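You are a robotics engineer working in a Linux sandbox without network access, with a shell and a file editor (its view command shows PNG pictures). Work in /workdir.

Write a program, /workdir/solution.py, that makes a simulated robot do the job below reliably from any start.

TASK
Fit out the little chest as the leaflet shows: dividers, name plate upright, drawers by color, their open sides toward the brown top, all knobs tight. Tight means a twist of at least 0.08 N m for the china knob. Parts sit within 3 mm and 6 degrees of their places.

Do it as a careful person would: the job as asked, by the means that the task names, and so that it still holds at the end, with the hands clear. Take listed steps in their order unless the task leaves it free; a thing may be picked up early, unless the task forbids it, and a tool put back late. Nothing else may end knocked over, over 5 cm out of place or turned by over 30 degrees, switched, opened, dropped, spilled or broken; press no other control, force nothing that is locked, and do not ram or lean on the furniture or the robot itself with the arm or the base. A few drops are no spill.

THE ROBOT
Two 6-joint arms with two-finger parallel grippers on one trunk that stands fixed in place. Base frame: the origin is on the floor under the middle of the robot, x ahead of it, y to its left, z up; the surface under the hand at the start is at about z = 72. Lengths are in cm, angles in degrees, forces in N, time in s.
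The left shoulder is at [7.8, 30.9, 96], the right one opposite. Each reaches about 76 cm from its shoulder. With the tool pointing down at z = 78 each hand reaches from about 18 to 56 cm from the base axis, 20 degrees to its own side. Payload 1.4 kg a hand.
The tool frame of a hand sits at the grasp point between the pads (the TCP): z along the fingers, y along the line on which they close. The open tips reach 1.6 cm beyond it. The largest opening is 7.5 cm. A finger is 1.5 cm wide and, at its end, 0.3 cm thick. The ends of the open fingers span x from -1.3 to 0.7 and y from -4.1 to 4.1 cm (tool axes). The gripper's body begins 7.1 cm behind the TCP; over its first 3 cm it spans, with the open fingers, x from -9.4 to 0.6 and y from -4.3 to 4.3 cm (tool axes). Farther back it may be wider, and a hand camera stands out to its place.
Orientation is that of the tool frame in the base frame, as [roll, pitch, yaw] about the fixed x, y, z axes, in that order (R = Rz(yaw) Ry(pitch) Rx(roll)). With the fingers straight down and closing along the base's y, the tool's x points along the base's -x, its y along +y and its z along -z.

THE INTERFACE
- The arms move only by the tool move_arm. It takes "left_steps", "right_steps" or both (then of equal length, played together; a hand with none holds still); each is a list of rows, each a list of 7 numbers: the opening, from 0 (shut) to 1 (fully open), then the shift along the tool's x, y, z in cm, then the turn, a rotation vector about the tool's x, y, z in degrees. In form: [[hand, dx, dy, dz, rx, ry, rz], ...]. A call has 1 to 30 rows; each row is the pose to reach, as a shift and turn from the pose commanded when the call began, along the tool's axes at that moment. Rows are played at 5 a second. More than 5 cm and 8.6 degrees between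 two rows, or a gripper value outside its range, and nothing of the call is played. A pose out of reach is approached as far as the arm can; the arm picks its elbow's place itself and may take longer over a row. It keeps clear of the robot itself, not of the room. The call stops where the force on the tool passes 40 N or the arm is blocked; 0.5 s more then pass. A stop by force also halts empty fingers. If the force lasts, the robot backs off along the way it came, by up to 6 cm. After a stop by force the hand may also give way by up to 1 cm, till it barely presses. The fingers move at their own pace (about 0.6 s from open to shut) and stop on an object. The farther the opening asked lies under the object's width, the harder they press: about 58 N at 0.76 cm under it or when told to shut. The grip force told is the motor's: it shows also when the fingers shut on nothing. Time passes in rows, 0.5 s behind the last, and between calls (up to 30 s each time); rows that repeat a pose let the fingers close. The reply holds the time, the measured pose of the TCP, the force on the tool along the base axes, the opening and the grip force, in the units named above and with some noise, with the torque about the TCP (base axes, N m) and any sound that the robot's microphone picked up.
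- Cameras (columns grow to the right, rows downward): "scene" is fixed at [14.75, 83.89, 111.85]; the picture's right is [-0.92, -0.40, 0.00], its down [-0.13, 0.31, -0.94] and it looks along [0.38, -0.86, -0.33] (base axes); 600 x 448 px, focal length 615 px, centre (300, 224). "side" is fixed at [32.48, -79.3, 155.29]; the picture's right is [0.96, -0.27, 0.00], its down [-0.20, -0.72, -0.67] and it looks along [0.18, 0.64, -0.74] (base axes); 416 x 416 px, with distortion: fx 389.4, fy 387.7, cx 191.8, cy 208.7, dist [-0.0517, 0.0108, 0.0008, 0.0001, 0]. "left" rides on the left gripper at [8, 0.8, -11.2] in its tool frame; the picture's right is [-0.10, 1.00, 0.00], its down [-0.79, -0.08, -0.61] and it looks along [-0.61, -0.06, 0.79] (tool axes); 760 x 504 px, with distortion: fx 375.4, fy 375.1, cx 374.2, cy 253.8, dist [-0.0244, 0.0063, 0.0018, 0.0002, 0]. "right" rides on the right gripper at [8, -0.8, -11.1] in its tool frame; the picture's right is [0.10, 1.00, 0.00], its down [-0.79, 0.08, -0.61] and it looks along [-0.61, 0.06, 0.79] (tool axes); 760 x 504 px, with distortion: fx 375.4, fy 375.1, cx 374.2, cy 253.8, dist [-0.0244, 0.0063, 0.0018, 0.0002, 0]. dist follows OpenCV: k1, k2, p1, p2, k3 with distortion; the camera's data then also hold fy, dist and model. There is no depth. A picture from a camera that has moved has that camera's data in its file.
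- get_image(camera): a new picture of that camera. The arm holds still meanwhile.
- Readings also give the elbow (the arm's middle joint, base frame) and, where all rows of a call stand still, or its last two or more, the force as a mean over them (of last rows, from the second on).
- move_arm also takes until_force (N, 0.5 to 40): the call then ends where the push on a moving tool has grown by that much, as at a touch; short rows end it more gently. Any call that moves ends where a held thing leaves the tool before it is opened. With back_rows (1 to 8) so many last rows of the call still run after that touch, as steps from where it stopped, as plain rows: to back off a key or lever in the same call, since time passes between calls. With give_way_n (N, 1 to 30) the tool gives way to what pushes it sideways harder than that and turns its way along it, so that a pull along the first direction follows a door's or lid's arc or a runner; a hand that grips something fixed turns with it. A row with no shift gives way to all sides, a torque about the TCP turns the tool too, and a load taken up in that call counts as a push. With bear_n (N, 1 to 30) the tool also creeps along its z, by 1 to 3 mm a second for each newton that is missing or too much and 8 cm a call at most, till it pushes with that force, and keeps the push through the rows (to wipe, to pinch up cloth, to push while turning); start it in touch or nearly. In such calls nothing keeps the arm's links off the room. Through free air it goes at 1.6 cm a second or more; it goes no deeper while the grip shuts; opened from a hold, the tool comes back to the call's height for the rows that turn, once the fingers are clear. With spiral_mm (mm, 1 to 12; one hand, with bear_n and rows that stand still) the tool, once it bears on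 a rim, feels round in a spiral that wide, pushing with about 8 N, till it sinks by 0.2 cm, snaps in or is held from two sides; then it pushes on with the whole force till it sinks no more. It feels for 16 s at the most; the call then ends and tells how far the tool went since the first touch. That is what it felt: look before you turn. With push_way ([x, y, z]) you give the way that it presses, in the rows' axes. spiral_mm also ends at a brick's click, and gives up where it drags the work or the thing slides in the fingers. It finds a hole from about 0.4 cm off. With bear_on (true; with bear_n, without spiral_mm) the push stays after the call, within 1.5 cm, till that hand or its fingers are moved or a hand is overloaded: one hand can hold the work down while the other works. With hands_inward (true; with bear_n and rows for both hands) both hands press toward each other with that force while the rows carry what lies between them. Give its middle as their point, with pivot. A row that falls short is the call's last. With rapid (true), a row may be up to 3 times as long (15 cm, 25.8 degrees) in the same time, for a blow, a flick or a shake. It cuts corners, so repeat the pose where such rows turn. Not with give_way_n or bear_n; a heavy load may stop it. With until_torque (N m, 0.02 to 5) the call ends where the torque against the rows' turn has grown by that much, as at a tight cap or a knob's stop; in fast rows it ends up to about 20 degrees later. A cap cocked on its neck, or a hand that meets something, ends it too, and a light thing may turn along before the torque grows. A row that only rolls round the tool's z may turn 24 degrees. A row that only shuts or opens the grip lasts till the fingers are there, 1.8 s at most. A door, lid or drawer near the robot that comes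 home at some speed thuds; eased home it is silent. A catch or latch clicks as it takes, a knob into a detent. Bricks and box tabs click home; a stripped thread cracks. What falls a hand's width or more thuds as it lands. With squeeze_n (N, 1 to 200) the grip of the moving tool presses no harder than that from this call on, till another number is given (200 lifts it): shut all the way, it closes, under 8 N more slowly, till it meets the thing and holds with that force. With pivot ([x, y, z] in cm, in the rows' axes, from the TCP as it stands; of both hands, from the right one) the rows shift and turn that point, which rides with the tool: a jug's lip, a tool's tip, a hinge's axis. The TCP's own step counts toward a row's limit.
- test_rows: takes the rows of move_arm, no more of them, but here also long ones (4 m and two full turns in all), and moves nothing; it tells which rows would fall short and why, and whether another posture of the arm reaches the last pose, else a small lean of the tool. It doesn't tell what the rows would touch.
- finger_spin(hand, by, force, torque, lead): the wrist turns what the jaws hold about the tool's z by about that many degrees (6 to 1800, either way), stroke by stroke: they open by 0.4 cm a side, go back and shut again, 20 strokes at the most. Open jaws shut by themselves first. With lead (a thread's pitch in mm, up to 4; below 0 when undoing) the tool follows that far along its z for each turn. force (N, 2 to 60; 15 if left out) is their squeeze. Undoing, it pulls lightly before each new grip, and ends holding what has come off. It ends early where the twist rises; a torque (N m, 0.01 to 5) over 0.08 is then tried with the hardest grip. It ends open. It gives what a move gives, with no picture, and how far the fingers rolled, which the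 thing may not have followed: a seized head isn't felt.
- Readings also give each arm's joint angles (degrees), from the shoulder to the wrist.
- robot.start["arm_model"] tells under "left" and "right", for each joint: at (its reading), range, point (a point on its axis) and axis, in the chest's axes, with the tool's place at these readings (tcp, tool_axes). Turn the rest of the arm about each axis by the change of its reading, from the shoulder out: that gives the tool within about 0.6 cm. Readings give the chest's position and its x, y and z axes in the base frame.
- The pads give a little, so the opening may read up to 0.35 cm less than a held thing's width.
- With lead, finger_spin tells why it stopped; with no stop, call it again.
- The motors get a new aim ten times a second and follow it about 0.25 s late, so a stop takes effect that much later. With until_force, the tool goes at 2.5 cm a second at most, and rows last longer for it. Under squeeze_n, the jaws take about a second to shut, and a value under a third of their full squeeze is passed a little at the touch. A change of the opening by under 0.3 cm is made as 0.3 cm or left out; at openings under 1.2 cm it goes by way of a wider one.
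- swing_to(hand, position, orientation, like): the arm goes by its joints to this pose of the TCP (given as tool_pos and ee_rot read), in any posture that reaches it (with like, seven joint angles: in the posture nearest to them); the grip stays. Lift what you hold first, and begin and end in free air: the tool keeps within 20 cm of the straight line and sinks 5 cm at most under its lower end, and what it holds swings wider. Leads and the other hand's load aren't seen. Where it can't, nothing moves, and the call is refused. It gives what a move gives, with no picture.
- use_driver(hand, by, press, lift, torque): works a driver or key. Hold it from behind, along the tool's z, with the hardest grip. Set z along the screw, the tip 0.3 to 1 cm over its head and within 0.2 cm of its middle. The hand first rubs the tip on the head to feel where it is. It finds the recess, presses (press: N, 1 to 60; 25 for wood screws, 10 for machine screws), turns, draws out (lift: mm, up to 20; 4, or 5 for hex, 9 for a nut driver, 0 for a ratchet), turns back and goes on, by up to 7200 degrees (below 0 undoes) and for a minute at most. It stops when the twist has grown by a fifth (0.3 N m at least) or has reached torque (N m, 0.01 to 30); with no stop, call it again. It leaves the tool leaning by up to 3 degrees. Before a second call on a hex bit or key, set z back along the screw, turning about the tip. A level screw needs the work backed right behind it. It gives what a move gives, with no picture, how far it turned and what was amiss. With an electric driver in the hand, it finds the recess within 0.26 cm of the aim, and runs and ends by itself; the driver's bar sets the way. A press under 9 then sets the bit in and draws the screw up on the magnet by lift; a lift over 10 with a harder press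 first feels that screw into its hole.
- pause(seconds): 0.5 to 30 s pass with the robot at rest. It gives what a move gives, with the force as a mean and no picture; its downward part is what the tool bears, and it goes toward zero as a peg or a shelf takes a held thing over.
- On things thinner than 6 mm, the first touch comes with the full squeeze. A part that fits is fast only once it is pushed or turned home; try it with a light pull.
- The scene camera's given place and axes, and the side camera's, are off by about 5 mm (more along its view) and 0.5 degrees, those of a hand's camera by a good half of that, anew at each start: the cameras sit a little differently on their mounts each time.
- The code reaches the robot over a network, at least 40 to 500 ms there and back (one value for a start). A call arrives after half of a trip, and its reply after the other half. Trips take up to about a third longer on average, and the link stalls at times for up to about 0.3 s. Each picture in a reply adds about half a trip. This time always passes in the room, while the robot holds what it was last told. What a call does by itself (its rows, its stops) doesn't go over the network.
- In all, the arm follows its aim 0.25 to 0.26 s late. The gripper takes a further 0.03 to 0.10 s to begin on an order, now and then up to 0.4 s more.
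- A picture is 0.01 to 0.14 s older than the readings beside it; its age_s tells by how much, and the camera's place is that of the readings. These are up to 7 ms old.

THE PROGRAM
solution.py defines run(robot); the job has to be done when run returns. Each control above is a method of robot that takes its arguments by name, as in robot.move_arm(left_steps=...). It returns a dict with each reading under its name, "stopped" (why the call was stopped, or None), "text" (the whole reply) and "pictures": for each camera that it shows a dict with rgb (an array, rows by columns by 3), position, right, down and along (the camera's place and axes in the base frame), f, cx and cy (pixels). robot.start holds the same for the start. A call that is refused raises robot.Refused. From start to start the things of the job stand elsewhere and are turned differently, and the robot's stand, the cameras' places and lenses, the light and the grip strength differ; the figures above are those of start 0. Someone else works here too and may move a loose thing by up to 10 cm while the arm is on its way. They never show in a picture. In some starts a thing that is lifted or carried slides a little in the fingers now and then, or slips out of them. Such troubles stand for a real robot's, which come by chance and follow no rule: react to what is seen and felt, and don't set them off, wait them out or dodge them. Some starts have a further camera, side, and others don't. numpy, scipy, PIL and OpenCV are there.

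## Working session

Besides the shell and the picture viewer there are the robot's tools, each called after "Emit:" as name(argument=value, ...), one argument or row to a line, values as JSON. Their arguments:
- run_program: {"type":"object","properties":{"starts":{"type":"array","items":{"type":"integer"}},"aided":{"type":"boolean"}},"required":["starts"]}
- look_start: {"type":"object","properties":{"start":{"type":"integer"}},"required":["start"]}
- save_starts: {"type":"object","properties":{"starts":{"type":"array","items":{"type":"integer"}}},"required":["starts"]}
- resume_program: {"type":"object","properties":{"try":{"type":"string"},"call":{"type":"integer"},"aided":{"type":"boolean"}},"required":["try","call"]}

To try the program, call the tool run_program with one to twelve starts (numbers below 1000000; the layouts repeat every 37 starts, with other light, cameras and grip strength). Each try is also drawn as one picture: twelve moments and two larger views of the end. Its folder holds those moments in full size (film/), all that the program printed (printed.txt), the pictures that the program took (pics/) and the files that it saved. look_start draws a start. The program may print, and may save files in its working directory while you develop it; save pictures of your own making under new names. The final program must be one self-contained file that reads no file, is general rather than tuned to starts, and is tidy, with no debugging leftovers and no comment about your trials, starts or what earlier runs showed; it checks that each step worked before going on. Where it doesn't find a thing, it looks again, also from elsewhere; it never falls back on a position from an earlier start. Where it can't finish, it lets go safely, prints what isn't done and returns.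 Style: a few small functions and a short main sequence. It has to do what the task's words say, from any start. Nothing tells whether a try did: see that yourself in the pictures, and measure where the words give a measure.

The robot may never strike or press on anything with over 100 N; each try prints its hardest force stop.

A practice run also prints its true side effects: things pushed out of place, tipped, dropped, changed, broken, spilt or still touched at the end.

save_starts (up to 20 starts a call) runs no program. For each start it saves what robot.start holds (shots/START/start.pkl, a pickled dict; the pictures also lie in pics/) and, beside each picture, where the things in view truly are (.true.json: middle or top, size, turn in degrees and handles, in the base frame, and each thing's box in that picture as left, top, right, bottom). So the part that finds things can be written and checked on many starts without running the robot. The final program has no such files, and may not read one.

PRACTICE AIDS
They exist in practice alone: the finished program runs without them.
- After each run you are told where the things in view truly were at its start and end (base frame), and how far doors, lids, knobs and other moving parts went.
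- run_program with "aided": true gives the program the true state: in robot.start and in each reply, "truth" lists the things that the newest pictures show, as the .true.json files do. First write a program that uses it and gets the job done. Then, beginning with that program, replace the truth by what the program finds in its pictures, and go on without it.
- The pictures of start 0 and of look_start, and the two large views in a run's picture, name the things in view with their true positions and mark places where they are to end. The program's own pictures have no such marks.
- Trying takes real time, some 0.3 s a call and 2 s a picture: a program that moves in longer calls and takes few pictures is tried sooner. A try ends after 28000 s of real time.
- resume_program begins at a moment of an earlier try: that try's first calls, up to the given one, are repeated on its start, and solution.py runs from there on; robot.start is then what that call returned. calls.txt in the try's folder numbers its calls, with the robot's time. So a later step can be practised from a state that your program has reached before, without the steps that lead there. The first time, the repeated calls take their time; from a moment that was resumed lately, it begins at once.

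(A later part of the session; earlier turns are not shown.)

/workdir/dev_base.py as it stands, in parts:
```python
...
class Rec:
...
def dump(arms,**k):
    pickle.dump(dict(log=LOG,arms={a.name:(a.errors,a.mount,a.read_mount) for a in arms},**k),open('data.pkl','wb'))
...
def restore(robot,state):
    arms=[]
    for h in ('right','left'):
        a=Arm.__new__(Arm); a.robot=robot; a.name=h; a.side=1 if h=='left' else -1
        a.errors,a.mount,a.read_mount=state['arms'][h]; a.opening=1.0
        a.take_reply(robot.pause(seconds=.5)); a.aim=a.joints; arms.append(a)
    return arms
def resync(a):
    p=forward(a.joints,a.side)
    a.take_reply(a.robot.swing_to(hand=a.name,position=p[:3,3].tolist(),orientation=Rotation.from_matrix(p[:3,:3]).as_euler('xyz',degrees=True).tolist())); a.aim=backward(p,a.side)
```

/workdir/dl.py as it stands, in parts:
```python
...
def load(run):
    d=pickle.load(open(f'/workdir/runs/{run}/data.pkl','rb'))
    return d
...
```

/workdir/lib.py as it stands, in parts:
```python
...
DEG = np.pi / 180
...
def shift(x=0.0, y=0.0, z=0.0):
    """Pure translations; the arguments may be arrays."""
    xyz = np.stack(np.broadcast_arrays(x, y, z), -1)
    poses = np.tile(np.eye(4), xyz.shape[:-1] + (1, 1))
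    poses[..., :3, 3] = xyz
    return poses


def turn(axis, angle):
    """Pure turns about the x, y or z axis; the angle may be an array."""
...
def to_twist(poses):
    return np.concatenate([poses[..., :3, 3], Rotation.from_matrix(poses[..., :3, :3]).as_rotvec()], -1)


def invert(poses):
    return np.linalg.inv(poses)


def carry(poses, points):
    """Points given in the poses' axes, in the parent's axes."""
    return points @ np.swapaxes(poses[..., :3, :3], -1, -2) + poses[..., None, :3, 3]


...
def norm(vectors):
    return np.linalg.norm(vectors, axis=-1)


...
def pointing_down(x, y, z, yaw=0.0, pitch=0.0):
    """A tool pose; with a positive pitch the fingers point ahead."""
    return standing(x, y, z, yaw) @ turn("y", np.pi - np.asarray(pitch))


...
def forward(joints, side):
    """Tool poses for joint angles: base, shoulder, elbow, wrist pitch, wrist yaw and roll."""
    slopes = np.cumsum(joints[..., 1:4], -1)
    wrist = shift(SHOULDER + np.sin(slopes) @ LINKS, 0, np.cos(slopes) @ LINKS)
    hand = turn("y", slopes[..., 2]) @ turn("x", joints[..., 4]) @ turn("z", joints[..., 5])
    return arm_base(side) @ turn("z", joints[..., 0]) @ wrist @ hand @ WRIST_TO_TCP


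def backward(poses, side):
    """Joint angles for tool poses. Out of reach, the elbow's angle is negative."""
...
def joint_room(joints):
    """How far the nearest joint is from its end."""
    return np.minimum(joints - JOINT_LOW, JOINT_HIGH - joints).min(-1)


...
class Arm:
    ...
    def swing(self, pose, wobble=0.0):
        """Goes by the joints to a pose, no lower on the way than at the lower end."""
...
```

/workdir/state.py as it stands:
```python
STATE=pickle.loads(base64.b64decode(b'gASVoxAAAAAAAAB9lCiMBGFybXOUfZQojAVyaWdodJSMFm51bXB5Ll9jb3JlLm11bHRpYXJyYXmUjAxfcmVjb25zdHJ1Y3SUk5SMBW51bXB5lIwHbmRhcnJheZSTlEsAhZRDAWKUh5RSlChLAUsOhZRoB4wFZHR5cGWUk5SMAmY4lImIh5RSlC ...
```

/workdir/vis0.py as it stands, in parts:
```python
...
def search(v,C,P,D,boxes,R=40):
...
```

```bash
cd /workdir && cat build.py dev_base.py dev_skill.py dev_skill2.py e7.py mkstate.py dl.py show.py
```

```text
import glob,sys,os
def lib(): return ''.join(open(f).read() for f in sorted(glob.glob('/workdir/src/*.py')))
src=lib()
open('/workdir/lib.py','w').write(src)
extra=''.join(open(f).read()+'\n' for f in sys.argv[1:])
if extra or 'def run(' in src: open('/workdir/solution.py','w').write(src.rstrip()+'\n'+('\n\n'+extra if extra else ''))
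import pickle,time,base64,builtins
np.set_printoptions(precision=2,suppress=True,linewidth=200)
class Rec:
    def __init__(s,robot): s.r=robot; s.start=robot.start; s.Refused=robot.Refused; s.last=robot.start; s.n=0
    def __getattr__(s,n):
        def f(**k):
            s.last=getattr(s.r,n)(**k); s.n+=1; return s.last
        return f
LOG=[]
_look=Arm.look
def look(a,masked=True):
    v=_look(a,masked); p=a.robot.last['pictures'][a.name]; v.n=len(LOG); v.truth=a.robot.last.get('truth')
    LOG.append(dict(tag='',call=a.robot.n,h=a.name,joints=a.joints,aim=a.aim,gap=a.gap,pic=dict(p,rgb=cv2.imencode('.png',p['rgb'])[1]),masked=masked,truth=v.truth,fits=[])); return v
Arm.look=look
def note(v,name,pose): LOG[v.n]['fits'].append((name,pose))
def tpose(t):
    n=t['name']; p=standing(*t['centre'][:2],t['foot_top_z'][0],t['yaw']*DEG)
    return p@shift(y=-.75) if 'frame' in n else p
def dump(arms,**k):
    pickle.dump(dict(log=LOG,arms={a.name:(a.errors,a.mount,a.read_mount) for a in arms},**k),open('data.pkl','wb'))
def tw(p): t=to_twist(p); return np.r_[t[:3],t[3:]/DEG]
def restore(robot,state):
    arms=[]
    for h in ('right','left'):
        a=Arm.__new__(Arm); a.robot=robot; a.name=h; a.side=1 if h=='left' else -1
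        a.errors,a.mount,a.read_mount=state['arms'][h]; a.opening=1.0
        a.take_reply(robot.pause(seconds=.5)); a.aim=a.joints; arms.append(a)
    return arms
def resync(a):
    p=forward(a.joints,a.side)
    a.take_reply(a.robot.swing_to(hand=a.name,position=p[:3,3].tolist(),orientation=Rotation.from_matrix(p[:3,:3]).as_euler('xyz',degrees=True).tolist())); a.aim=backward(p,a.side)
def refit(shape,pose,view,radius=2.0,covers=(),spread=None):
    spread=np.array([1.5,1.5,.2,.5*DEG,.5*DEG,6*DEG]) if spread is None else spread
    _,found=scan(shape,pose,view,radius,covers)
    return best_fit(shape,[found,pose],view,spread,covers=covers)
def e_pick(a,shape,pose,grip,width,margin=1.5,lift=7,covers=(),**kw):
    a.opening=min((width+2*margin)/7.5,1)
    hover=shift(z=6)@pose@grip
    up=a.tool; 
    if up[2,3]<86: a.line(shift(z=86-up[2,3])@up)
    a.swing(shift(z=max(0,86-hover[2,3]))@hover); a.line(hover)
    v=a.look(); f=refit(shape,pose,v,covers=covers); print(' see',f.quality,tw(invert(pose)@f.pose)); pose=f.pose; note(v,shape.name,pose)
    a.line(shift(z=3)@pose@grip,wobble=1)
    v=a.look(); f=refit(shape,pose,v,1,covers=covers); print(' see',f.quality,tw(invert(pose)@f.pose)); pose=f.pose; note(v,shape.name,pose)
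    a.line(pose@grip,step=1); print(' at',tw(invert(pose@grip)@a.tool))
    dz=a.tool[2,3]-(pose@grip)[2,3]
    if dz>.2: a.line(shift(z=-dz)@pose@grip); print(' at',tw(invert(pose@grip)@a.tool))
    a.set_gap(0,rows=5,**kw); print(' gap',a.gap)
    held=invert(a.tool)@pose
    a.line(shift(z=lift)@a.tool)
    v=a.look(); f=inhand(a,shape,held@shift(y=-(invert(held)@np.array([0,0,0,1.]))[1]*-1*0),v) if 0 else inhand(a,shape,flat(held,grip),v); print(' held',f.quality,tw(grip@invert(a.tool)@f.pose),'gap',a.gap)
    return invert(a.tool)@f.pose
def inhand(a,shape,held,v,covers=()):
    x,p=grid([0,-.4,-.2,.2,.4],np.array([0,-8,-4,4,8])*DEG)
    f=best_fit(shape,a.tool@shift(x-.5,0,.8)@turn('y',p)@shift(.5,0,-.8)@held,v,np.array([.15,.05,.15,.4*DEG,2*DEG,.4*DEG]),0,axes=a.tool,reaches=(6,4,3,2),covers=covers); note(v,shape.name,f.pose); return f
def see_chest(a,chest,v,covers=()):
    f=best_fit(CHEST,[chest],v,loose(1,2),covers=covers); note(v,'CHEST',f.pose); return f
def e_align(a,shape,held,chest,seat,up,n=3,tol=.05):
    for it in range(n+1):
        a.line(chest@shift(z=up)@seat@invert(held),wobble=1 if it else 0)
        v=a.look(); h=inhand(a,shape,held,v); held=invert(a.tool)@h.pose
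        c=see_chest(a,chest,v,[(h.pose,shape.boxes)]); chest=c.pose
        e=tw(invert(chest@shift(z=up)@seat)@h.pose); print(' align q %.2f %.2f'%(h.quality,c.quality),e,'call',a.robot.n)
        if it and norm(e[:2])<tol: break
    return held,chest
def status(a,shape,held,chest,seat,tag=''):
    v=a.look(); c=see_chest(a,chest,v,[(a.tool@held,shape.boxes)]); h=inhand(a,shape,held,v,[(c.pose,CHEST.boxes)])
    print(' %s q %.2f %.2f'%(tag,h.quality,c.quality),'err',tw(invert(c.pose@seat)@h.pose),'slip',tw(invert(held)@invert(a.tool)@h.pose),'chest',tw(invert(chest)@c.pose),'F',a.reply[a.name+'_force'],'call',a.robot.n)
    return invert(a.tool)@h.pose,c.pose
for n in 'CHEST LONG_DIVIDER SHORT_DIVIDER PLATE DRAWER KNOB'.split(): globals()[n].name=n
def truth_of(truth,word,k=0): return tpose([t for t in truth if word in t['name']][k])

def flat(held,grip):
    t=to_twist(held@grip)*[1,0,1,0,1,0]; return from_twist(t)@invert(grip)

def tr(v,word): return [(t['centre'],t['yaw'],t['tilt']) for t in v.truth or [] if word in t['name']]
def last_truth(word): return [(t['centre'],t['yaw'],t['tilt']) for t in LOG[-1]['truth'] or [] if word in t['name']]
def shake(a,poses,amp=1.3,**kw):
    n=len(poses); k=np.arange(n)[:,None]
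    period=np.array([4,6,6,6,5,4.5]); ph=np.array([0,0,np.pi,0,0,0])
    d=np.clip(1.5*np.sin(2*np.pi*k/period+ph+.4),-1,1)*JOINT_FRICTION*amp*np.minimum(1,(n-1-k)/4)
    return a.play(a.solve(poses)+d,**kw)
class J:
    def __init__(s,a,sh,held,chest,seat,word): s.a,s.sh,s.held,s.chest,s.seat,s.word=a,sh,held,chest,seat,word
    def measure(s,tag,ref=np.eye(4),refit=True):
        a=s.a; v=a.look(); c=see_chest(a,s.chest,v,[(a.tool@s.held,s.sh.boxes)]+[(s.chest@p,b) for p,b in INSIDE]); q=0
        slip=np.zeros(6)
        if refit:
            h=inhand(a,s.sh,s.held,v,[(c.pose,CHEST.boxes)]); slip=tw(invert(a.tool@s.held)@h.pose); s.held=invert(a.tool)@h.pose; q=h.quality
        moved=tw(invert(s.chest)@c.pose)[[0,1,5]]; s.chest=c.pose
        e=tw(invert(s.chest@s.seat@ref)@a.tool@s.held@ref)
        print(' %-5s q %.2f %.2f'%(tag,q,c.quality),e,'slip',slip[:3].round(1),'mv',moved.round(1),[t for t in last_truth(s.word) if t[0][2]>74.95 and abs(t[0][0]-s.chest[0,3])<10 and abs(t[0][1]-s.chest[1,3])<10][-1:],a.robot.n); return e
    def at(s,rel): return s.chest@s.seat@rel@invert(s.held)
INSIDE=[]
def leave(a,width,margin=.8):
    a.set_gap(width+2*margin,rows=4); a.line(shift(z=6)@a.tool,step=1.5)
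def e_divider(a,sh,half,pose,chest,seat,word):
    grip=pointing_down(2.3-half,0,4.0,0,0); tilt=np.degrees(1.5/2/half)
    held=e_pick(a,sh,pose,grip,.5,covers=[(pose,np.array([[(1-half,-1.15,0),(half-1,1.15,1.35)]]))])
    j=J(a,sh,held,chest,seat,word); ref=shift(-half)
    def end(x,y,z,tilt,yaw=0): return j.at(shift(-half+x,y,4.4+z)@turn('z',yaw)@turn('y',-np.asarray(tilt)*DEG)@shift(half))
    a.swing(end(.1,0,4,tilt))
    for trial in range(4):
        a.line(end(0,0,1.5,tilt)); j.measure('a',ref)
        a.line(end(0,0,1.5,tilt),wobble=1); j.measure('b',ref)
        k=np.arange(22)
        shake(a,end(0,.2*np.sin(k*2*np.pi/9)*(k<18),np.interp(k,[0,3,21],[1,.3,-1]),tilt))
        e=j.measure('P1',ref,False)
        if e[2]<4.1 and abs(e[1])<.12:
            shake(a,end(-.2,0,-1,np.interp(k,[0,2,21],[1,.7,-.3])*tilt,np.sin(k*2*np.pi/7)*.1/half)); j.measure('P2',ref,False)
            shake(a,end(0,0,np.interp(k[:12],[0,11],[-1,-4.6]),0)); e=j.measure('home',ref,False)
            if e[2]<.8: break
        a.line(shift(z=3)@a.tool,step=1)
    leave(a,.5); INSIDE.append((seat,sh.boxes)); a.look(); print(last_truth(word))
    return j.chest
def e_insert(a,sh,pose,grip,width,chest,seat,word,entry,release,test,spiral=.15):
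    held=e_pick(a,sh,pose,grip,width,margin=.9,lift=8)
    j=J(a,sh,held,chest,seat,word); a.swing(j.at(shift(z=entry+4)))
    for trial in range(5):
        a.line(j.at(shift(z=entry+1.5))); j.measure('a')
        a.line(j.at(shift(z=entry+1.5)),wobble=1); j.measure('b')
        k=np.arange(22); r=spiral*np.minimum(k/10,1)*(k<18)
        shake(a,j.at(shift(r*np.cos(k*.8),r*np.sin(k*.8),entry+np.interp(k,[0,3,21],[1,.3,-1.2]))))
        e=j.measure('P1',refit=False)
        if e[2]<entry-test: break
    if release<entry-1.2:
        shake(a,j.at(shift(z=np.linspace(entry-1.2,release,10)))); j.measure('P2',refit=False)
    return j
def best_grip(a,pose,seatpose,grips):
    return max(grips,key=lambda g:min(a.room(pose@g[0]),a.room(seatpose@g[0]),a.room(shift(z=8)@seatpose@g[0])))
def run(robot):
    robot=Rec(robot); arms=restore(robot,STATE); a=arms[0]; resync(a); chest=STATE['chest']; T=STATE['truth']; INSIDE[:]=STATE['inside']
    try:
        pose=truth_of(T,'plate'); seat=shift(0,6.85,RIM)
        g,w=best_grip(a,pose,chest@seat,[(pointing_down(0,0,1.85,y*DEG)@shift(.2),5.4) for y in (90,-90)])
        print(a.room(pose@g)/DEG,a.room(chest@seat@g)/DEG)
        j=e_insert(a,PLATE,pose,g,w,chest,seat,'plate',.75,.5,.4); leave(a,5.4,.5); a.look(); print(last_truth('plate')); chest=j.chest
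        a.swing(rest_pose(a)); a=arms[1]; resync(a)
        for word,x,y in (('red',-1,1),('pink',-1,-1),('yellow',0,1)):
            pose=truth_of(T,word); seat=shift(x*CELL_X,y*CELL_Y/2,FLOOR)
            g,w=best_grip(a,pose,chest@seat,[(pointing_down(0,0,5.7,y*DEG)@shift(.3),5.7 if y%180 else 4.9) for y in (0,90,180,270)])
            print(word,w,a.room(pose@g)/DEG,a.room(chest@seat@g)/DEG)
            j=e_insert(a,DRAWER,pose,g,w,chest,seat,word,4.4,1.2,.5); leave(a,w,.5); a.look(); print(last_truth(word)); chest=j.chest; INSIDE.append((seat,DRAWER.boxes))
        print('calls',robot.n)
    finally: dump(arms,chest=chest,truth=T,inside=INSIDE)
import pickle,sys,base64
d=pickle.load(open(f'runs/{sys.argv[1]}/data.pkl','rb')); d.pop('log')
open('state.py','w').write("STATE=pickle.loads(base64.b64decode(%r))\n"%base64.b64encode(pickle.dumps(d)))
from lib import *
import pickle
np.set_printoptions(precision=2,suppress=True,linewidth=200)
def load(run):
    d=pickle.load(open(f'/workdir/runs/{run}/data.pkl','rb'))
    return d
def view_of(d,e,errors=None,mask=True):
    er,mount,rm=d['arms'][e['h']]
    if errors is not None: er=errors
    pic=dict(e['pic']); pic['rgb']=cv2.imdecode(pic['rgb'],1)
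    tool=true_pose(e['joints'],1 if e['h']=='left' else -1,er)
    v=View(pic,tool@mount); v.tool=tool; v.raw=cv2.undistort(pic['rgb'],np.array([[v.focal[0],0,v.centre[0]],[0,v.focal[1],v.centre[1]],[0,0,1]]),np.array(pic['dist'],float))
    if mask: v.mask_gripper(tool,e['gap'])
    return v
def crop(v,pt,r=60,s=5,shapes=(),gamma=1):
    c=v.project(np.array(pt,float)).round().astype(int)
    src=getattr(v,'raw',None)
    if src is None: src=v.rgb.clip(0,255).astype(np.uint8)
    im=cv2.copyMakeBorder(src[:,:,::-1],300,300,300,300,0)
    c=np.clip(c,[-200,-200],[960,700])
    im=im[c[1]+300-r:c[1]+300+r,c[0]+300-r:c[0]+300+r]
    im=cv2.resize(im,None,fx=s,fy=s,interpolation=cv2.INTER_CUBIC)
    if gamma!=1: im=(255*(im/255.)**gamma).astype(np.uint8)
    for k,(sh,pose) in enumerate(shapes):
        P,_=sh.edges(carry(invert(pose),v.eye[None])[0])
        for p in (v.project(carry(pose,P))-c+r+.5)*s-.5: cv2.circle(im,tuple((p*4).round().astype(int)),4,[(0,255,0),(255,0,0),(0,0,255)][k%3],-1,cv2.LINE_AA,2)
    return np.ascontiguousarray(im[::-1,::-1])
from dl import *
from mont import mont
import sys,lib
def show(run,idx,cols=3,scale=.8,box=None,dots=True):
    d=load(run); ims=[]
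    for i in idx or range(len(d['log'])):
        e=d['log'][i]; v=view_of(d,e); s=max(scale,1); im=cv2.resize(v.raw[:,:,::-1],None,fx=s,fy=s,interpolation=cv2.INTER_CUBIC)
        for k,(n,pose) in enumerate(e['fits'] if dots else []):
            P,_=getattr(lib,n).edges(place(invert(pose),v.eye)); P=carry(pose,P); P=P[v.shows(P)]
            for q in (v.project(P)+.5)*s-.5: cv2.circle(im,tuple(q.round().astype(int)),int(s>1.4),[(0,255,0),(255,0,0),(0,0,255)][k%3],-1)
        im=np.ascontiguousarray(im[::-1,::-1])
        if box: im=im[int(box[1]*s):int(box[3]*s),int(box[0]*s):int(box[2]*s)].copy()
        cv2.putText(im,f"{i} c{e['call']}",(4,20),0,.7,(0,255,255),2); ims.append(im)
    mont(ims,cols=cols,scale=min(scale,1))
if __name__=='__main__':
    a=sys.argv; show(a[1],eval(a[2]) if len(a)>2 else None,*(eval(x) for x in a[3:]))
```

View /workdir/start0/pics/000_scene.png

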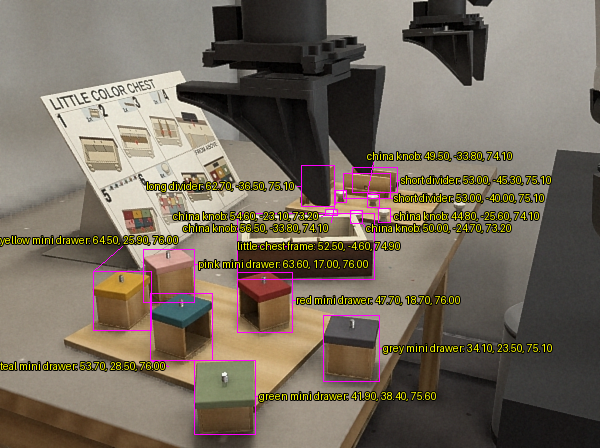

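View /workdir/start0/pics/000_side.png

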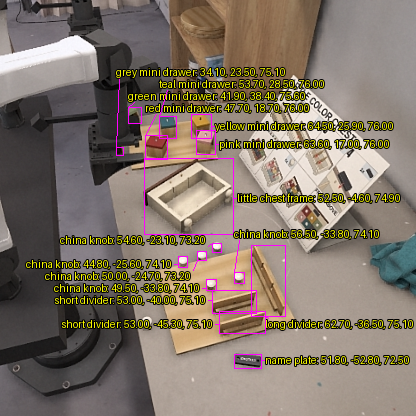

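```bash
cd /workdir && cat truth.py && python truth.py | head -80; cat e1.py; ls runs; ls shots/5 shots/5/pics
```

```text
import json,glob,pickle
def truth(i):
    out=[]
    for f in glob.glob(f'shots/{i}/pics/*.true.json'):
        for t in json.load(open(f))['things']:
            if not any(o['name']==t['name'] and o['centre']==t['centre'] for o in out): out.append(t)
    return sorted(out,key=lambda t:t['name'])
if __name__=='__main__':
  for i in range(37):
    s=pickle.load(open(f'shots/{i}/start.pkl','rb'))
    T=truth(i)
    f=[t for t in T if 'frame' in t['name']][0]
    ld=[t for t in T if 'long' in t['name']]
    odd=[(t['name'][:9],t['tilt']) for t in T if t['tilt']>2]
    print(i,len(T),'side' in s['pictures'],f['centre'],f['yaw'],'L',[(t['centre'][:2],t['yaw']) for t in ld],odd)
0 16 True [52.5, -4.6, 74.9] 28.0 L [([62.7, -36.5], -90.0)] [('green min', 17)]
1 16 True [38.6, 11.4, 74.9] -90.0 L [([52.5, -22.3], -87.0)] [('china kno', 180), ('name plat', 11), ('yellow mi', 12)]
2 16 True [48.9, 4.6, 74.9] -178.0 L [([57.6, -27.0], -88.0)] [('pink mini', 12)]
3 16 True [49.4, 13.2, 74.9] -174.0 L [([62.7, -21.5], -90.0)] [('grey mini', 11)]
4 16 True [43.6, 17.9, 74.9] 94.0 L [([47.7, -16.3], -87.0)] [('china kno', 74), ('grey mini', 87), ('yellow mi', 9)]
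5 16 True [42.9, 5.0, 74.9] -7.0 L [([52.7, -21.5], -90.0)] []
6 16 True [53.6, 4.9, 74.9] 84.0 L [([67.7, -27.4], -92.0)] [('name plat', 17), ('pink mini', 19)]
7 16 True [39.4, 7.6, 74.9] 106.0 L [([52.7, -21.5], -90.0)] [('yellow mi', 13)]
8 16 True [53.4, -0.2, 74.9] -39.0 L [([63.0, -33.0], -88.0)] [('green min', 12), ('yellow mi', 14)]
9 16 True [54.7, 9.1, 74.9] 172.0 L [([63.6, -22.0], -86.0)] [('pink mini', 12)]
10 16 True [41.2, 0.9, 74.9] -96.0 L [([57.7, -26.5], -90.0)] [('green min', 15)]
11 16 True [30.9, 8.5, 74.9] -21.0 L [([47.7, -21.5], -90.0)] [('grey mini', 18)]
12 16 True [36.2, 15.3, 74.9] 29.0 L [([47.7, -16.5], -90.0)] [('china kno', 180), ('green min', 14), ('grey mini', 12), ('yellow mi', 87)]
13 16 True [44.8, 7.0, 74.9] -175.0 L [([57.7, -26.5], -90.0)] [('grey mini', 14)]
14 16 True [47.9, 15.0, 74.9] -18.0 L [([58.2, -17.8], -91.0)] [('china kno', 180), ('pink mini', 87)]
15 16 True [47.6, 4.6, 74.9] 31.0 L [([57.7, -26.5], -90.0)] [('green min', 13), ('grey mini', 11)]
16 16 True [47.1, -4.3, 74.9] -114.0 L [([58.0, -37.7], -90.0)] [('green min', 12), ('grey mini', 15)]
17 16 True [42.9, 7.9, 74.9] -107.0 L [([52.7, -21.5], -90.0)] [('pink mini', 17)]
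18 16 True [53.8, 9.2, 74.9] -88.0 L [([64.1, -21.6], -89.0)] [('grey mini', 15), ('yellow mi', 14)]
19 16 True [48.1, 15.4, 74.9] 60.0 L [([57.7, -16.5], -90.0)] [('green min', 14)]
20 16 True [51.7, 3.0, 74.9] -24.0 L [([67.7, -26.5], -90.0)] [('name plat', 19)]
21 16 True [54.7, 0.5, 74.9] -64.0 L [([62.7, -31.5], -90.0)] [('grey mini', 11)]
22 16 True [48.2, 14.1, 74.9] 158.0 L [([57.7, -16.5], -90.0)] [('pink mini', 14)]
23 16 True [54.3, 7.3, 74.9] 10.0 L [([62.7, -21.5], -90.0)] [('grey mini', 13)]
24 16 True [44.7, 13.0, 74.9] 172.0 L [([58.1, -20.4], -85.0)] [('grey mini', 13), ('name plat', 11)]
25 16 True [52.9, 4.9, 74.9] 99.0 L [([62.7, -26.5], -90.0)] []
26 16 True [33.4, 7.1, 74.9] 6.0 L [([47.7, -21.5], -90.0)] [('china kno', 70)]
27 16 True [43.2, 13.6, 74.9] 177.0 L [([57.7, -16.5], -90.0)] [('grey mini', 17), ('pink mini', 14)]
28 16 True [47.6, 4.3, 74.9] -80.0 L [([57.7, -26.5], -90.0)] [('green min', 17), ('grey mini', 13), ('pink mini', 87)]
29 16 True [43.6, 2.2, 74.9] -151.0 L [([52.7, -26.5], -90.0)] [('green min', 24)]
30 16 True [45.1, 6.3, 74.9] -12.0 L [([52.7, -21.5], -90.0)] [('grey mini', 14), ('name plat', 10), ('pink mini', 12)]
31 16 True [43.0, -0.1, 74.9] -14.0 L [([52.7, -31.5], -90.0)] [('pink mini', 12)]
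32 16 True [45.9, 3.1, 74.9] 172.0 L [([57.7, -26.5], -90.0)] [('china kno', 73), ('green min', 87), ('grey mini', 13), ('name plat', 14), ('pink mini', 10)]
33 16 True [47.8, 5.7, 74.9] 158.0 L [([57.7, -26.5], -90.0)] []
34 16 True [44.8, 6.8, 74.9] 79.0 L [([57.7, -21.5], -90.0)] [('china kno', 180), ('grey mini', 15)]
35 16 True [55.2, 7.9, 74.9] 142.0 L [([62.8, -23.4], -92.0)] [('grey mini', 13), ('name plat', 13), ('yellow mi', 87)]
36 16 True [43.5, 9.8, 74.9] 117.0 L [([52.7, -21.5], -90.0)] [('yellow mi', 16)]
def run(robot):
    robot=Rec(robot)
    arms=[Arm(robot,'right'),Arm(robot,'left')]
    for a in arms: a.swing(rest_pose(a))
    chest,views,mis=calibrate(arms); print(len(mis),mis)
    print('calls',robot.n)
    dump(arms,chest=chest,truth=robot.start['truth'])
003_start4
004_start26
005_start11
005_start26
006_start10
006_start5
007_start23
007_start25
008_start12
008_start4
009_start1
009_start12
009_start14
009_start20
009_start26
009_start28
009_start29
009_start32
009_start34
009_start35
009_start4
009_start6
010_start26
010_start5
011_start26
012_start26
013_start26
014_start26
015_start26
016_start26
017_start26
shots/5:
pics
start.pkl

shots/5/pics:
000_left.json
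000_left.png
000_left.true.json
000_right.json
000_right.png
000_right.true.json
000_scene.json
000_scene.png
000_scene.true.json
000_side.json
000_side.png
000_side.true.json
```

```bash
cd /workdir && tail -30 runs/017_start26/printed.txt; tail -8 runs/017_start26/calls.txt | cut -c1-600
cat > e8.py <<'EOF'
def run(robot):
    robot=Rec(robot); arms=restore(robot,STATE); a=arms[0]; resync(a)
    a.swing(pointing_down(30,-36,90))
    out=[]
    for yaw in (0,90,-90):
      for x,y in ((22,-36),(25,-36),(28,-36),(22,-20),(25,-20),(28,-20),(22,-5),(26,-5),(30,-5)):
        P=[pointing_down(x,y,z,yaw*DEG) for z in (90,85,80,77,74.5)]
        J=backward(np.array(P),-1)
        st=to_twist(invert(forward(a.aim,-1))@np.array(P))
        rows=np.c_[np.ones(len(P)),st[:,:3],st[:,3:]/DEG].tolist()
        try: r=robot.test_rows(right_steps=rows)['text']
        except robot.Refused as e: r='REF '+str(e)
        print(yaw,x,y,(joint_room(J)/DEG).round(0),J[-1]/DEG,r[:400].replace('\n',' '))
EOF
python build.py dev_base.py state.py e8.py
```

```text
 at [ -0.57  -0.01 -10.6    0.08   0.29   0.94]
 gap 0.0
 held 0.2616264909816871 [  0.02   0.42 -10.49  -0.56  -0.07   0.09] gap 0.0
 a     q 0.20 0.95 [ 0.2  -4.36  5.55 -1.19 -0.01 14.16] slip [-0.1 -0.3  0. ] mv [ 0.  -0.   0.2] [] 18
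 b     q 0.20 0.95 [ 0.26 -4.82  5.44 -3.2   0.02 14.19] slip [-0.1 -0.5 -0. ] mv [ 0.  0. -0.] [] 20
Traceback (most recent call last):
  File "solution.py", line 899, in run
    j=e_insert(a,PLATE,pose,g,w,chest,seat,'plate',.75,.5,.4); leave(a,5.4,.5); a.look(); print(last_truth('plate')); chest=j.chest
  File "solution.py", line 884, in e_insert
    shake(a,j.at(shift(r*np.cos(k*.8),r*np.sin(k*.8),entry+np.interp(k,[0,3,21],[1,.3,-1.2]))))
    ~~~~~^^^^^^^^^^^^^^^^^^^^^^^^^^^^^^^^^^^^^^^^^^^^^^^^^^^^^^^^^^^^^^^^^^^^^^^^^^^^^^^^^^^^^^
  File "solution.py", line 843, in shake
    return a.play(a.solve(poses)+d,**kw)
           ~~~~~~^^^^^^^^^^^^^^^^^^^^^^^
  File "solution.py", line 468, in play
    self.take_reply(self.robot.move_arm(**{self.name + "_steps": self.rows(part)}, **options))
                    ~~~~~~~~~~~~~~~~~~~^^^^^^^^^^^^^^^^^^^^^^^^^^^^^^^^^^^^^^^^^^^^^^^^^^^^^^
  File "solution.py", line 764, in f
    s.last=getattr(s.r,n)(**k); s.n+=1; return s.last
           ~~~~~~~~~~~~~~^^^^^
Refused: row 1 steps farther than a row can; nothing moved
172 311.7 s move_arm
173 312.0 s get_image
174 315.9 s move_arm
175 319.1 s move_arm
176 320.1 s move_arm
177 320.4 s get_image
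178 321.7 s move_arm
179 322.0 s get_image
```

Emit:
resume_program(
  try="016_start26",
  call=159,
  aided=true,
)

```text
start 26: the program ran to its end; ended at 310 s after 31 calls; force stops 0; side effects: none; picture: runs/018_start26/film.png
truly, at the start (base frame, cm): little chest frame middle [33.4, 7.1, 74.9], turned 6.0 degrees; long divider middle [47.7, -21.5, 75.1], turned -90.0 degrees; short divider middle [38.0, -25.0, 75.1], turned 0.0 degrees; short divider middle [38.0, -30.3, 75.1], turned 0.0 degrees; name plate middle [22.0, -36.2, 72.5], turned -160.0 degrees; red mini drawer middle [32.5, 35.0, 76.0], turned -92.0 degrees; yellow mini drawer middle [43.5, 42.3, 76.0], turned -152.0 degrees; green mini drawer middle [19.2, 43.1, 76.0], turned 152.0 degrees; pink mini drawer middle [37.9, 23.9, 75.1], turned 124.0 degrees; teal mini drawer middle [32.7, 43.2, 76.0], turned -71.0 degrees; grey mini drawer middle [28.6, 23.4, 75.1], turned -115.0 degrees; china knob middle [39.8, -7.3, 73.2], turned -22.0 degrees; china knob middle [41.5, -18.8, 74.1], turned 0.0 degrees; china knob middle [32.6, -5.2, 73.2], turned -15.0 degrees; china knob middle [34.5, -18.8, 74.1], turned 0.0 degrees; china knob middle [23.7, -4.0, 73.1], turned 56.0 degrees
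truly, at the end (base frame, cm): little chest frame middle [33.4, 7.0, 74.9], turned 6.0 degrees; long divider middle [33.5, 6.3, 74.8], turned 6.0 degrees; short divider middle [36.5, 6.6, 74.8], turned 96.0 degrees; short divider middle [30.6, 5.9, 74.8], turned 96.0 degrees; name plate middle [22.0, -36.2, 72.5], turned -160.0 degrees; red mini drawer middle [32.5, 35.0, 76.0], turned -92.0 degrees; yellow mini drawer middle [43.5, 42.3, 76.0], turned -152.0 degrees; green mini drawer middle [19.2, 43.1, 76.0], turned 152.0 degrees; pink mini drawer middle [37.9, 23.9, 75.1], turned 124.0 degrees; teal mini drawer middle [32.7, 43.2, 76.0], turned -71.0 degrees; grey mini drawer middle [28.6, 23.4, 75.1], turned -115.0 degrees; china knob middle [39.8, -7.3, 73.2], turned -22.0 degrees; china knob middle [41.7, -18.7, 74.1], turned -1.0 degrees; china knob middle [32.6, -5.2, 73.2], turned -15.0 degrees; china knob middle [34.7, -18.7, 74.1], turned -1.0 degrees; china knob middle [23.7, -4.0, 73.1], turned 56.0 degrees
22 -5 [28. 39. 49. 55. 55.] [ 61.44  34.77 104.62  40.61  -0.   -28.56] right hand would fall short: row 3, 4, 5 (row 3: the arm would meet the robot's body; short by 2.0 cm and 0.0 degrees; no clear posture reaches the last pose from here; it does with the tool turned by [-11.0, 11.0, 0.0] degrees about the base axes)
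90 26 -5 [26. 37. 47. 53. 58.] [ 55.77  37.86  98.66  43.47  -0.   -34.23] every row is in reach
90 30 -5 [24. 34. 44. 50. 54.] [ 50.77  41.57  91.47  46.96  -0.   -39.23] every row is in reach
-90 22 -36 [28. 29. 23. 20. 19.] [-33.02  14.71 141.    24.29   0.    56.98] right hand would fall short: row 3, 4, 5 (row 3: the arm would meet the robot's body; short by 2.0 cm and 0.0 degrees; no clear posture reaches the last pose from here; it does with the tool turned by [0.0, 15.0, 0.0] degrees about the base axes)
-90 25 -36 [30. 34. 29. 26. 25.] [-28.69  18.31 134.91  26.78   0.    61.31] every row is in reach
-90 28 -36 [30. 40. 35. 33. 32.] [-25.3   21.99 128.44  29.58   0.    64.7 ] every row is in reach
-90 22 -20 [9. 9. 9. 9. 9.] [ 19.29  11.63 145.93  22.44   0.   109.29] right hand would fall short: row 3, 4, 5 (row 3: the arm would meet the robot's body; short by 2.1 cm and 0.0 degrees; no clear posture reaches the last pose from here; it does with the tool turned by [0.0, 15.0, 0.0] degrees about the base axes)
-90 25 -20 [12. 12. 12. 12. 12.] [ 16.42  15.74 139.3   24.97   0.   106.42] every row is in reach
-90 28 -20 [14. 14. 14. 14. 14.] [ 14.28  19.75 132.41  27.84   0.   104.28] every row is in reach
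-90 22 -5 [-24. -24. -24. -24. -24.] [ 52.16  24.38 124.1   31.51   0.   142.16] right hand would fall short: row 1, 2, 3, 4, 5 (row 1: joint 6 at its end (1 is at the shoulder); short by 4.7 cm and 13.0 degrees; no clear posture reaches the last pose from here)
-90 26 -5 [-18. -18. -18. -18. -18.] [ 45.85  28.01 117.42  34.58   0.   135.85] right hand would fall short: row 1, 2, 3, 4, 5 (row 1: joint 6 at its end (1 is at the shoulder); short by 3.6 cm and 10.0 degrees; no clear posture reaches the last pose from here; it does with the tool turned by [21.0, 21.0, 0.0] degrees about the base axes)
-90 30 -5 [-13. -13. -13. -13. -13.] [ 40.64  32.11 109.7   38.2    0.   130.64] right hand would fall short: row 1, 2, 3, 4, 5 (row 1: joint 6 at its end (1 is at the shoulder); short by 2.7 cm and 8.0 degrees; no clear posture reaches the last pose from here; it does with the tool turned by [21.0, 21.0, 0.0] degrees about the base axes)
```

```bash
cd /workdir && cat > e8.py <<'EOF'
import re
def run(robot):
    robot=Rec(robot); arms=restore(robot,STATE); a=arms[0]; resync(a)
    a.swing(pointing_down(36,-30,90))
    out=[]
    xs=np.arange(36,6,-1.0)
    def probe(y,z,yaw,pitch,roll=0,op=1.0):
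        P=pointing_down(xs,y,z,yaw*DEG,pitch*DEG)@turn('x',roll*DEG)
        J=backward(P,-1)
        st=to_twist(invert(forward(a.aim,-1))@P)
        rows=np.c_[np.full(len(P),op),st[:,:3],st[:,3:]/DEG].tolist()
        try: r=robot.test_rows(right_steps=rows)['text']
        except robot.Refused as e: r='REF '+str(e)
        m=re.search(r'\(row (\d+): ([^;]*); short by ([\d.]+) cm',r)
        if m:
            k=int(m.group(1))-1
            print(y,z,yaw,pitch,roll,op,'x',xs[k],m.group(2)[:40],m.group(3),J[k]/DEG); out.append((y,z,yaw,pitch,roll,op,xs[k],m.group(2),float(m.group(3))))
        else: print(y,z,yaw,pitch,roll,op,r[:60])
    for z in (74.5,78,82,85,88,92,96):
        for yaw in (0,90): probe(-25,z,yaw,0)
    for y in (-60,-50,-45,-40,-35,-15,-5,5): 
        for yaw in (0,90): probe(y,74.5,yaw,0)
    for yaw in (-90,-60,-30,30,60,120,150): probe(-25,74.5,yaw,0)
    for pitch in (-30,-15,15,30):
        for yaw in (0,90): probe(-25,74.5,yaw,pitch)
    for roll in (-15,15): probe(-25,74.5,90,0,roll)
    probe(-25,74.5,90,0,0,0.0); probe(-25,74.5,0,0,0,0.0)
    pickle.dump(out,open('keep.pkl','wb'))
EOF
python build.py dev_base.py state.py e8.py
```

```text
(no output)
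```

Emit:
resume_program(
  try="016_start26",
  call=159,
  aided=true,
)

```text
start 26: the program ran to its end; ended at 316 s after 53 calls; force stops 0; side effects: none; picture: runs/019_start26/film.png
truly, at the start (base frame, cm): little chest frame middle [33.4, 7.1, 74.9], turned 6.0 degrees; long divider middle [47.7, -21.5, 75.1], turned -90.0 degrees; short divider middle [38.0, -25.0, 75.1], turned 0.0 degrees; short divider middle [38.0, -30.3, 75.1], turned 0.0 degrees; name plate middle [22.0, -36.2, 72.5], turned -160.0 degrees; red mini drawer middle [32.5, 35.0, 76.0], turned -92.0 degrees; yellow mini drawer middle [43.5, 42.3, 76.0], turned -152.0 degrees; green mini drawer middle [19.2, 43.1, 76.0], turned 152.0 degrees; pink mini drawer middle [37.9, 23.9, 75.1], turned 124.0 degrees; teal mini drawer middle [32.7, 43.2, 76.0], turned -71.0 degrees; grey mini drawer middle [28.6, 23.4, 75.1], turned -115.0 degrees; china knob middle [39.8, -7.3, 73.2], turned -22.0 degrees; china knob middle [41.5, -18.8, 74.1], turned 0.0 degrees; china knob middle [32.6, -5.2, 73.2], turned -15.0 degrees; china knob middle [34.5, -18.8, 74.1], turned 0.0 degrees; china knob middle [23.7, -4.0, 73.1], turned 56.0 degrees
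truly, at the end (base frame, cm): little chest frame middle [33.4, 7.0, 74.9], turned 6.0 degrees; long divider middle [33.5, 6.3, 74.8], turned 6.0 degrees; short divider middle [36.5, 6.6, 74.8], turned 96.0 degrees; short divider middle [30.6, 5.9, 74.8], turned 96.0 degrees; name plate middle [22.0, -36.2, 72.5], turned -160.0 degrees; red mini drawer middle [32.5, 35.0, 76.0], turned -92.0 degrees; yellow mini drawer middle [43.5, 42.3, 76.0], turned -152.0 degrees; green mini drawer middle [19.2, 43.1, 76.0], turned 152.0 degrees; pink mini drawer middle [37.9, 23.9, 75.1], turned 124.0 degrees; teal mini drawer middle [32.7, 43.2, 76.0], turned -71.0 degrees; grey mini drawer middle [28.6, 23.4, 75.1], turned -115.0 degrees; china knob middle [39.8, -7.3, 73.2], turned -22.0 degrees; china knob middle [41.7, -18.7, 74.1], turned -1.0 degrees; china knob middle [32.6, -5.2, 73.2], turned -15.0 degrees; china knob middle [34.7, -18.7, 74.1], turned -1.0 degrees; china knob middle [23.7, -4.0, 73.1], turned 56.0 degrees
[ 46.89  35.9  102.45  41.65   0.    46.89]
-5 74.5 90 0 0 1.0 x 22.0 the arm would meet the robot's body 0.8 [ 61.44  34.77 104.62  40.61  -0.   -28.56]
5 74.5 0 0 0 1.0 x 25.0 the arm would meet the robot's body 0.9 [56.23 48.54 77.8  53.66  0.   56.23]
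5 74.5 90 0 0 1.0 x 22.0 the arm would meet the robot's body 0.8 [ 67.9   49.3   76.29  54.41  -0.   -22.1 ]
-25 74.5 -90 0 0 1.0 x 22.0 the arm would meet the robot's body 0.7 [  2.15  10.22 148.08  21.7    0.    92.15]
-25 74.5 -60 0 0 1.0 x 22.0 the arm would meet the robot's body 0.6 [  3.74  13.51 142.96  23.53   0.    63.74]
-25 74.5 -30 0 0 1.0 x 24.0 the arm would meet the robot's body 1.2 [  7.32  18.77 134.12  27.11   0.    37.32]
-25 74.5 30 0 0 1.0 x 24.0 the arm would meet the robot's body 0.5 [ 18.27  20.12 131.77  28.12  -0.   -11.73]
-25 74.5 60 0 0 1.0 x 21.0 the arm would meet the robot's body 1.2 [ 27.12  15.06 140.43  24.52  -0.   -32.88]
-25 74.5 120 0 0 1.0 x 26.0 the arm would meet the robot's body 0.5 [ 26.33  15.81 139.17  25.02  -0.   -93.67]
-25 74.5 150 0 0 1.0 x 36.0 joint 6 at its end (1 is at the shoulder 1.7 [  15.37   25.86  121.39   32.75   -0.   -134.63]
-25 74.5 0 -30 0 1.0 x 14.0 the arm would meet the robot's body 0.5 [ 13.95  35.75 128.31  45.2   -6.92  12.14]
-25 74.5 90 -30 0 1.0 x 22.0 the arm would meet the robot's body 0.7 [ 46.95  36.45 123.55  42.88  19.96 -38.97]
-25 74.5 0 -15 0 1.0 x 16.0 the arm would meet the robot's body 0.5 [ 15.08  23.12 136.7   34.68  -3.86  14.59]
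-25 74.5 90 -15 0 1.0 x 22.0 the arm would meet the robot's body 0.7 [ 40.27  24.05 133.89  31.88  11.39 -48.74]
-25 74.5 0 15 0 1.0 x 29.0 the arm would meet the robot's body 0.5 [ 12.29  17.35 134.91  13.07   3.16  11.89]
-25 74.5 90 15 0 1.0 x 22.0 the arm would meet the robot's body 0.8 [ 17.17   8.4  147.49  19.59 -14.32 -72.26]
-25 74.5 0 30 0 1.0 x 31.0 the arm would meet the robot's body 0.4 [ 13.71  15.83 145.   -10.12   6.81  11.93]
-25 74.5 90 30 0 1.0 x 22.0 the arm would meet the robot's body 0.8 [  1.76  10.13 148.4   20.45 -29.98 -87.97]
-25 74.5 90 0 -15 1.0 x 20.0 the arm would meet the robot's body 1.1 [ 27.18  21.24 133.6   38.57  -6.79 -63.62]
-25 74.5 90 0 15 1.0 x 23.0 the arm would meet the robot's body 1.3 [ 36.52  10.68 152.38   4.79   8.86 -54.42]
-25 74.5 90 0 0 0.0 x 22.0 the arm would meet the robot's body 0.8 [ 30.43  13.96 142.22  23.82  -0.   -59.57]
-25 74.5 0 0 0 0.0 x 25.0 the arm would meet the robot's body 0.7 [ 12.06  21.43 129.43  29.14   0.    12.06]
```

```bash
cd /workdir && cat runs/019_start26/printed.txt
```

```text
-25 74.5 0 0 0 1.0 x 25.0 the arm would meet the robot's body 0.7 [ 12.06  21.43 129.43  29.14   0.    12.06]
-25 74.5 90 0 0 1.0 x 22.0 the arm would meet the robot's body 0.8 [ 30.43  13.96 142.22  23.82  -0.   -59.57]
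-25 78 0 0 0 1.0 x 18.0 the arm would meet the robot's body 1.3 [ 16.96   0.52 143.28  36.2    0.    16.96]
-25 78 90 0 0 1.0 x 22.0 the arm would meet the robot's body 0.8 [ 30.43   3.45 140.17  36.37  -0.   -59.57]
-25 82 0 0 0 1.0 x 21.0 the arm would meet the robot's body 0.7 [ 14.45  -2.61 132.96  49.65   0.    14.45]
-25 82 90 0 0 1.0 x 21.0 the arm would meet the robot's body 1.1 [ 32.07  -8.13 137.78  50.35  -0.   -57.93]
-25 85 0 0 0 1.0 x 21.0 the arm would meet the robot's body 0.6 [ 14.45  -7.67 129.02  58.64   0.    14.45]
-25 85 90 0 0 1.0 x 20.0 the arm would meet the robot's body 0.9 [ 33.88 -15.67 135.07  60.6   -0.   -56.12]
-25 88 0 0 0 1.0 x 20.0 the arm would meet the robot's body 0.5 [ 15.2  -13.75 126.14  67.61   0.    15.2 ]
-25 88 90 0 0 1.0 x 17.0 the arm would meet the robot's body 0.5 [ 40.52 -26.01 133.77  72.24  -0.   -49.48]
-25 92 0 0 0 1.0 x 15.0 the arm would meet the robot's body 1.1 [ 20.46 -28.9  125.92  82.98   0.    20.46]
-25 92 90 0 0 1.0 x 16.0 the arm would meet the robot's body 1.1 [ 43.23 -30.45 126.66  83.78  -0.   -46.77]
-25 96 0 0 0 1.0 x 13.0 the arm would meet the robot's body 0.5 [ 23.68 -33.87 119.08  94.79   0.    23.68]
-25 96 90 0 0 1.0 x 15.0 the arm would meet the robot's body 0.6 [ 46.25 -32.48 118.49  93.99  -0.   -43.75]
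-60 74.5 0 0 0 1.0 every row is in reach
-60 74.5 90 0 0 1.0 x 36.0 joint 6 at its end (1 is at the shoulder 3.2 [ -40.48   43.97   86.77   49.25   -0.   -130.48]
-50 74.5 0 0 0 1.0 every row is in reach
-50 74.5 90 0 0 1.0 x 34.0 joint 6 at its end (1 is at the shoulder 1.1 [ -29.12   32.71  108.54   38.74   -0.   -119.12]
-45 74.5 0 0 0 1.0 x 16.0 the arm would meet the robot's body 1.1 [-46.17  17.11 136.97  25.91  -0.   -46.17]
-45 74.5 90 0 0 1.0 x 25.0 joint 6 at its end (1 is at the shoulder 0.8 [ -29.16   18.45  134.68   26.87   -0.   -119.16]
-40 74.5 0 0 0 1.0 x 25.0 the arm would meet the robot's body 0.7 [-23.14  23.51 125.69  30.8   -0.   -23.14]
-40 74.5 90 0 0 1.0 x 22.0 the arm would meet the robot's body 0.8 [ -19.29   11.63  145.93   22.44   -0.   -109.29]
-35 74.5 0 0 0 1.0 x 25.0 the arm would meet the robot's body 0.7 [-12.06  21.43 129.43  29.14  -0.   -12.06]
-35 74.5 90 0 0 1.0 x 22.0 the arm would meet the robot's body 0.8 [ -2.15  10.22 148.08  21.7   -0.   -92.15]
-15 74.5 0 0 0 1.0 x 25.0 the arm would meet the robot's body 0.8 [ 32.66  26.74 119.77  33.49   0.    32.66]
-15 74.5 90 0 0 1.0 x 22.0 the arm would meet the robot's body 0.8 [ 50.49  23.1  126.44  30.47  -0.   -39.51]
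-5 74.5 0 0 0 1.0 x 25.0 the arm would meet the robot's body 0.7 [ 46.89  35.9  102.45  41.65   0.    46.89]
-5 74.5 90 0 0 1.0 x 22.0 the arm would meet the robot's body 0.8 [ 61.44  34.77 104.62  40.61  -0.   -28.56]
5 74.5 0 0 0 1.0 x 25.0 the arm would meet the robot's body 0.9 [56.23 48.54 77.8  53.66  0.   56.23]
5 74.5 90 0 0 1.0 x 22.0 the arm would meet the robot's body 0.8 [ 67.9   49.3   76.29  54.41  -0.   -22.1 ]
-25 74.5 -90 0 0 1.0 x 22.0 the arm would meet the robot's body 0.7 [  2.15  10.22 148.08  21.7    0.    92.15]
-25 74.5 -60 0 0 1.0 x 22.0 the arm would meet the robot's body 0.6 [  3.74  13.51 142.96  23.53   0.    63.74]
-25 74.5 -30 0 0 1.0 x 24.0 the arm would meet the robot's body 1.2 [  7.32  18.77 134.12  27.11   0.    37.32]
-25 74.5 30 0 0 1.0 x 24.0 the arm would meet the robot's body 0.5 [ 18.27  20.12 131.77  28.12  -0.   -11.73]
-25 74.5 60 0 0 1.0 x 21.0 the arm would meet the robot's body 1.2 [ 27.12  15.06 140.43  24.52  -0.   -32.88]
-25 74.5 120 0 0 1.0 x 26.0 the arm would meet the robot's body 0.5 [ 26.33  15.81 139.17  25.02  -0.   -93.67]
-25 74.5 150 0 0 1.0 x 36.0 joint 6 at its end (1 is at the shoulder 1.7 [  15.37   25.86  121.39   32.75   -0.   -134.63]
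-25 74.5 0 -30 0 1.0 x 14.0 the arm would meet the robot's body 0.5 [ 13.95  35.75 128.31  45.2   -6.92  12.14]
-25 74.5 90 -30 0 1.0 x 22.0 the arm would meet the robot's body 0.7 [ 46.95  36.45 123.55  42.88  19.96 -38.97]
-25 74.5 0 -15 0 1.0 x 16.0 the arm would meet the robot's body 0.5 [ 15.08  23.12 136.7   34.68  -3.86  14.59]
-25 74.5 90 -15 0 1.0 x 22.0 the arm would meet the robot's body 0.7 [ 40.27  24.05 133.89  31.88  11.39 -48.74]
-25 74.5 0 15 0 1.0 x 29.0 the arm would meet the robot's body 0.5 [ 12.29  17.35 134.91  13.07   3.16  11.89]
-25 74.5 90 15 0 1.0 x 22.0 the arm would meet the robot's body 0.8 [ 17.17   8.4  147.49  19.59 -14.32 -72.26]
-25 74.5 0 30 0 1.0 x 31.0 the arm would meet the robot's body 0.4 [ 13.71  15.83 145.   -10.12   6.81  11.93]
-25 74.5 90 30 0 1.0 x 22.0 the arm would meet the robot's body 0.8 [  1.76  10.13 148.4   20.45 -29.98 -87.97]
-25 74.5 90 0 -15 1.0 x 20.0 the arm would meet the robot's body 1.1 [ 27.18  21.24 133.6   38.57  -6.79 -63.62]
-25 74.5 90 0 15 1.0 x 23.0 the arm would meet the robot's body 1.3 [ 36.52  10.68 152.38   4.79   8.86 -54.42]
-25 74.5 90 0 0 0.0 x 22.0 the arm would meet the robot's body 0.8 [ 30.43  13.96 142.22  23.82  -0.   -59.57]
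-25 74.5 0 0 0 0.0 x 25.0 the arm would meet the robot's body 0.7 [ 12.06  21.43 129.43  29.14   0.    12.06]
```

```bash
cd /workdir && cat > k4.py <<'EOF'
from lib import *
import pickle
np.set_printoptions(precision=2,suppress=True,linewidth=200)
D=[d for d in pickle.load(open('runs/019_start26/keep.pkl','rb')) if 'body' in d[7]]
P=np.array([pointing_down(d[6]+d[8],d[0],d[1],d[2]*DEG,d[3]*DEG)@turn('x',d[4]*DEG) for d in D])
def clear(v,P):
    box=v[:4]; S=v[4:].reshape(-1,3)
    c=carry(P,np.c_[S[:,0],0*S[:,0],S[:,1]])
    o=np.stack([c[...,0]-box[0],abs(c[...,1])-box[1],np.maximum(box[2]-c[...,2],c[...,2]-box[3])],-1)
    return (norm(np.maximum(o,0))+np.minimum(o.max(-1),0)-S[:,2]).min(-1)
v0=np.array([17,40,80,86, 0,0,4.7, -4,-8,5.8, 8,-11,2, -4.4,-16,4])
best=None
rng=np.random.default_rng(0)
for i in range(200):
    r=least_squares(lambda v:np.r_[clear(v,P),(v-v0)*.05],v0+rng.normal(size=len(v0))*(i>0)*1.5,loss='soft_l1',f_scale=.3)
    if best is None or r.cost<best.cost: best=r
print(best.x[:4],best.x[4:].reshape(-1,3)); c=clear(best.x,P)
for d,e in zip(D,c):
    if abs(e)>.3: print(d[:7],round(e,2))
EOF
python k4.py
```

```text
[16.1  42.45 70.37 85.93] [[  4.23   8.71   1.18]
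 [ -7.44  -5.83   6.66]
 [  7.13 -12.9    2.94]
 [ -4.4  -16.     4.  ]]
(-25, 82, 90, 0, 0, 1.0, np.float64(21.0)) -0.37
(-25, 88, 0, 0, 0, 1.0, np.float64(20.0)) -1.01
(-25, 92, 0, 0, 0, 1.0, np.float64(15.0)) -3.82
(-25, 74.5, -60, 0, 0, 1.0, np.float64(22.0)) 0.34
(-25, 74.5, -30, 0, 0, 1.0, np.float64(24.0)) 0.34
```

```bash
cd /workdir && cat > e8.py <<'EOF'
import re
def run(robot):
    robot=Rec(robot); arms=restore(robot,STATE); a=arms[0]; resync(a)
    a.swing(pointing_down(36,-30,90))
    out=[]
    xs=np.arange(35,5,-1.0); rng=np.random.default_rng(1)
    while len(out)<320 and robot.n<700:
        y=rng.uniform(-55,15); z=rng.choice([rng.uniform(73.5,80),rng.uniform(73.5,100)]); yaw=rng.uniform(-180,180); l=rng.normal(size=2)*14
        P=shift(xs,y,z)@turn('x',l[0]*DEG)@turn('y',l[1]*DEG)@pointing_down(0,0,0,yaw*DEG)
        J=backward(P,-1)
        if joint_room(J[:12]).min()<0: continue
        st=to_twist(invert(forward(a.aim,-1))@P)
        rows=np.c_[np.full(len(P),1),st[:,:3],st[:,3:]/DEG].tolist()
        try: r=robot.test_rows(right_steps=rows)['text']
        except robot.Refused as e: continue
        m=re.search(r'\(row (\d+): ([^;]*); short by ([\d.]+) cm',r)
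        if m:
            k=int(m.group(1))-1
            out.append((P[k],m.group(2),float(m.group(3)),k))
        else: out.append((P[-1],'free',0,29))
    pickle.dump(out,open('keep.pkl','wb'))
EOF
python build.py dev_base.py state.py e8.py
```

```text
(no output)
```

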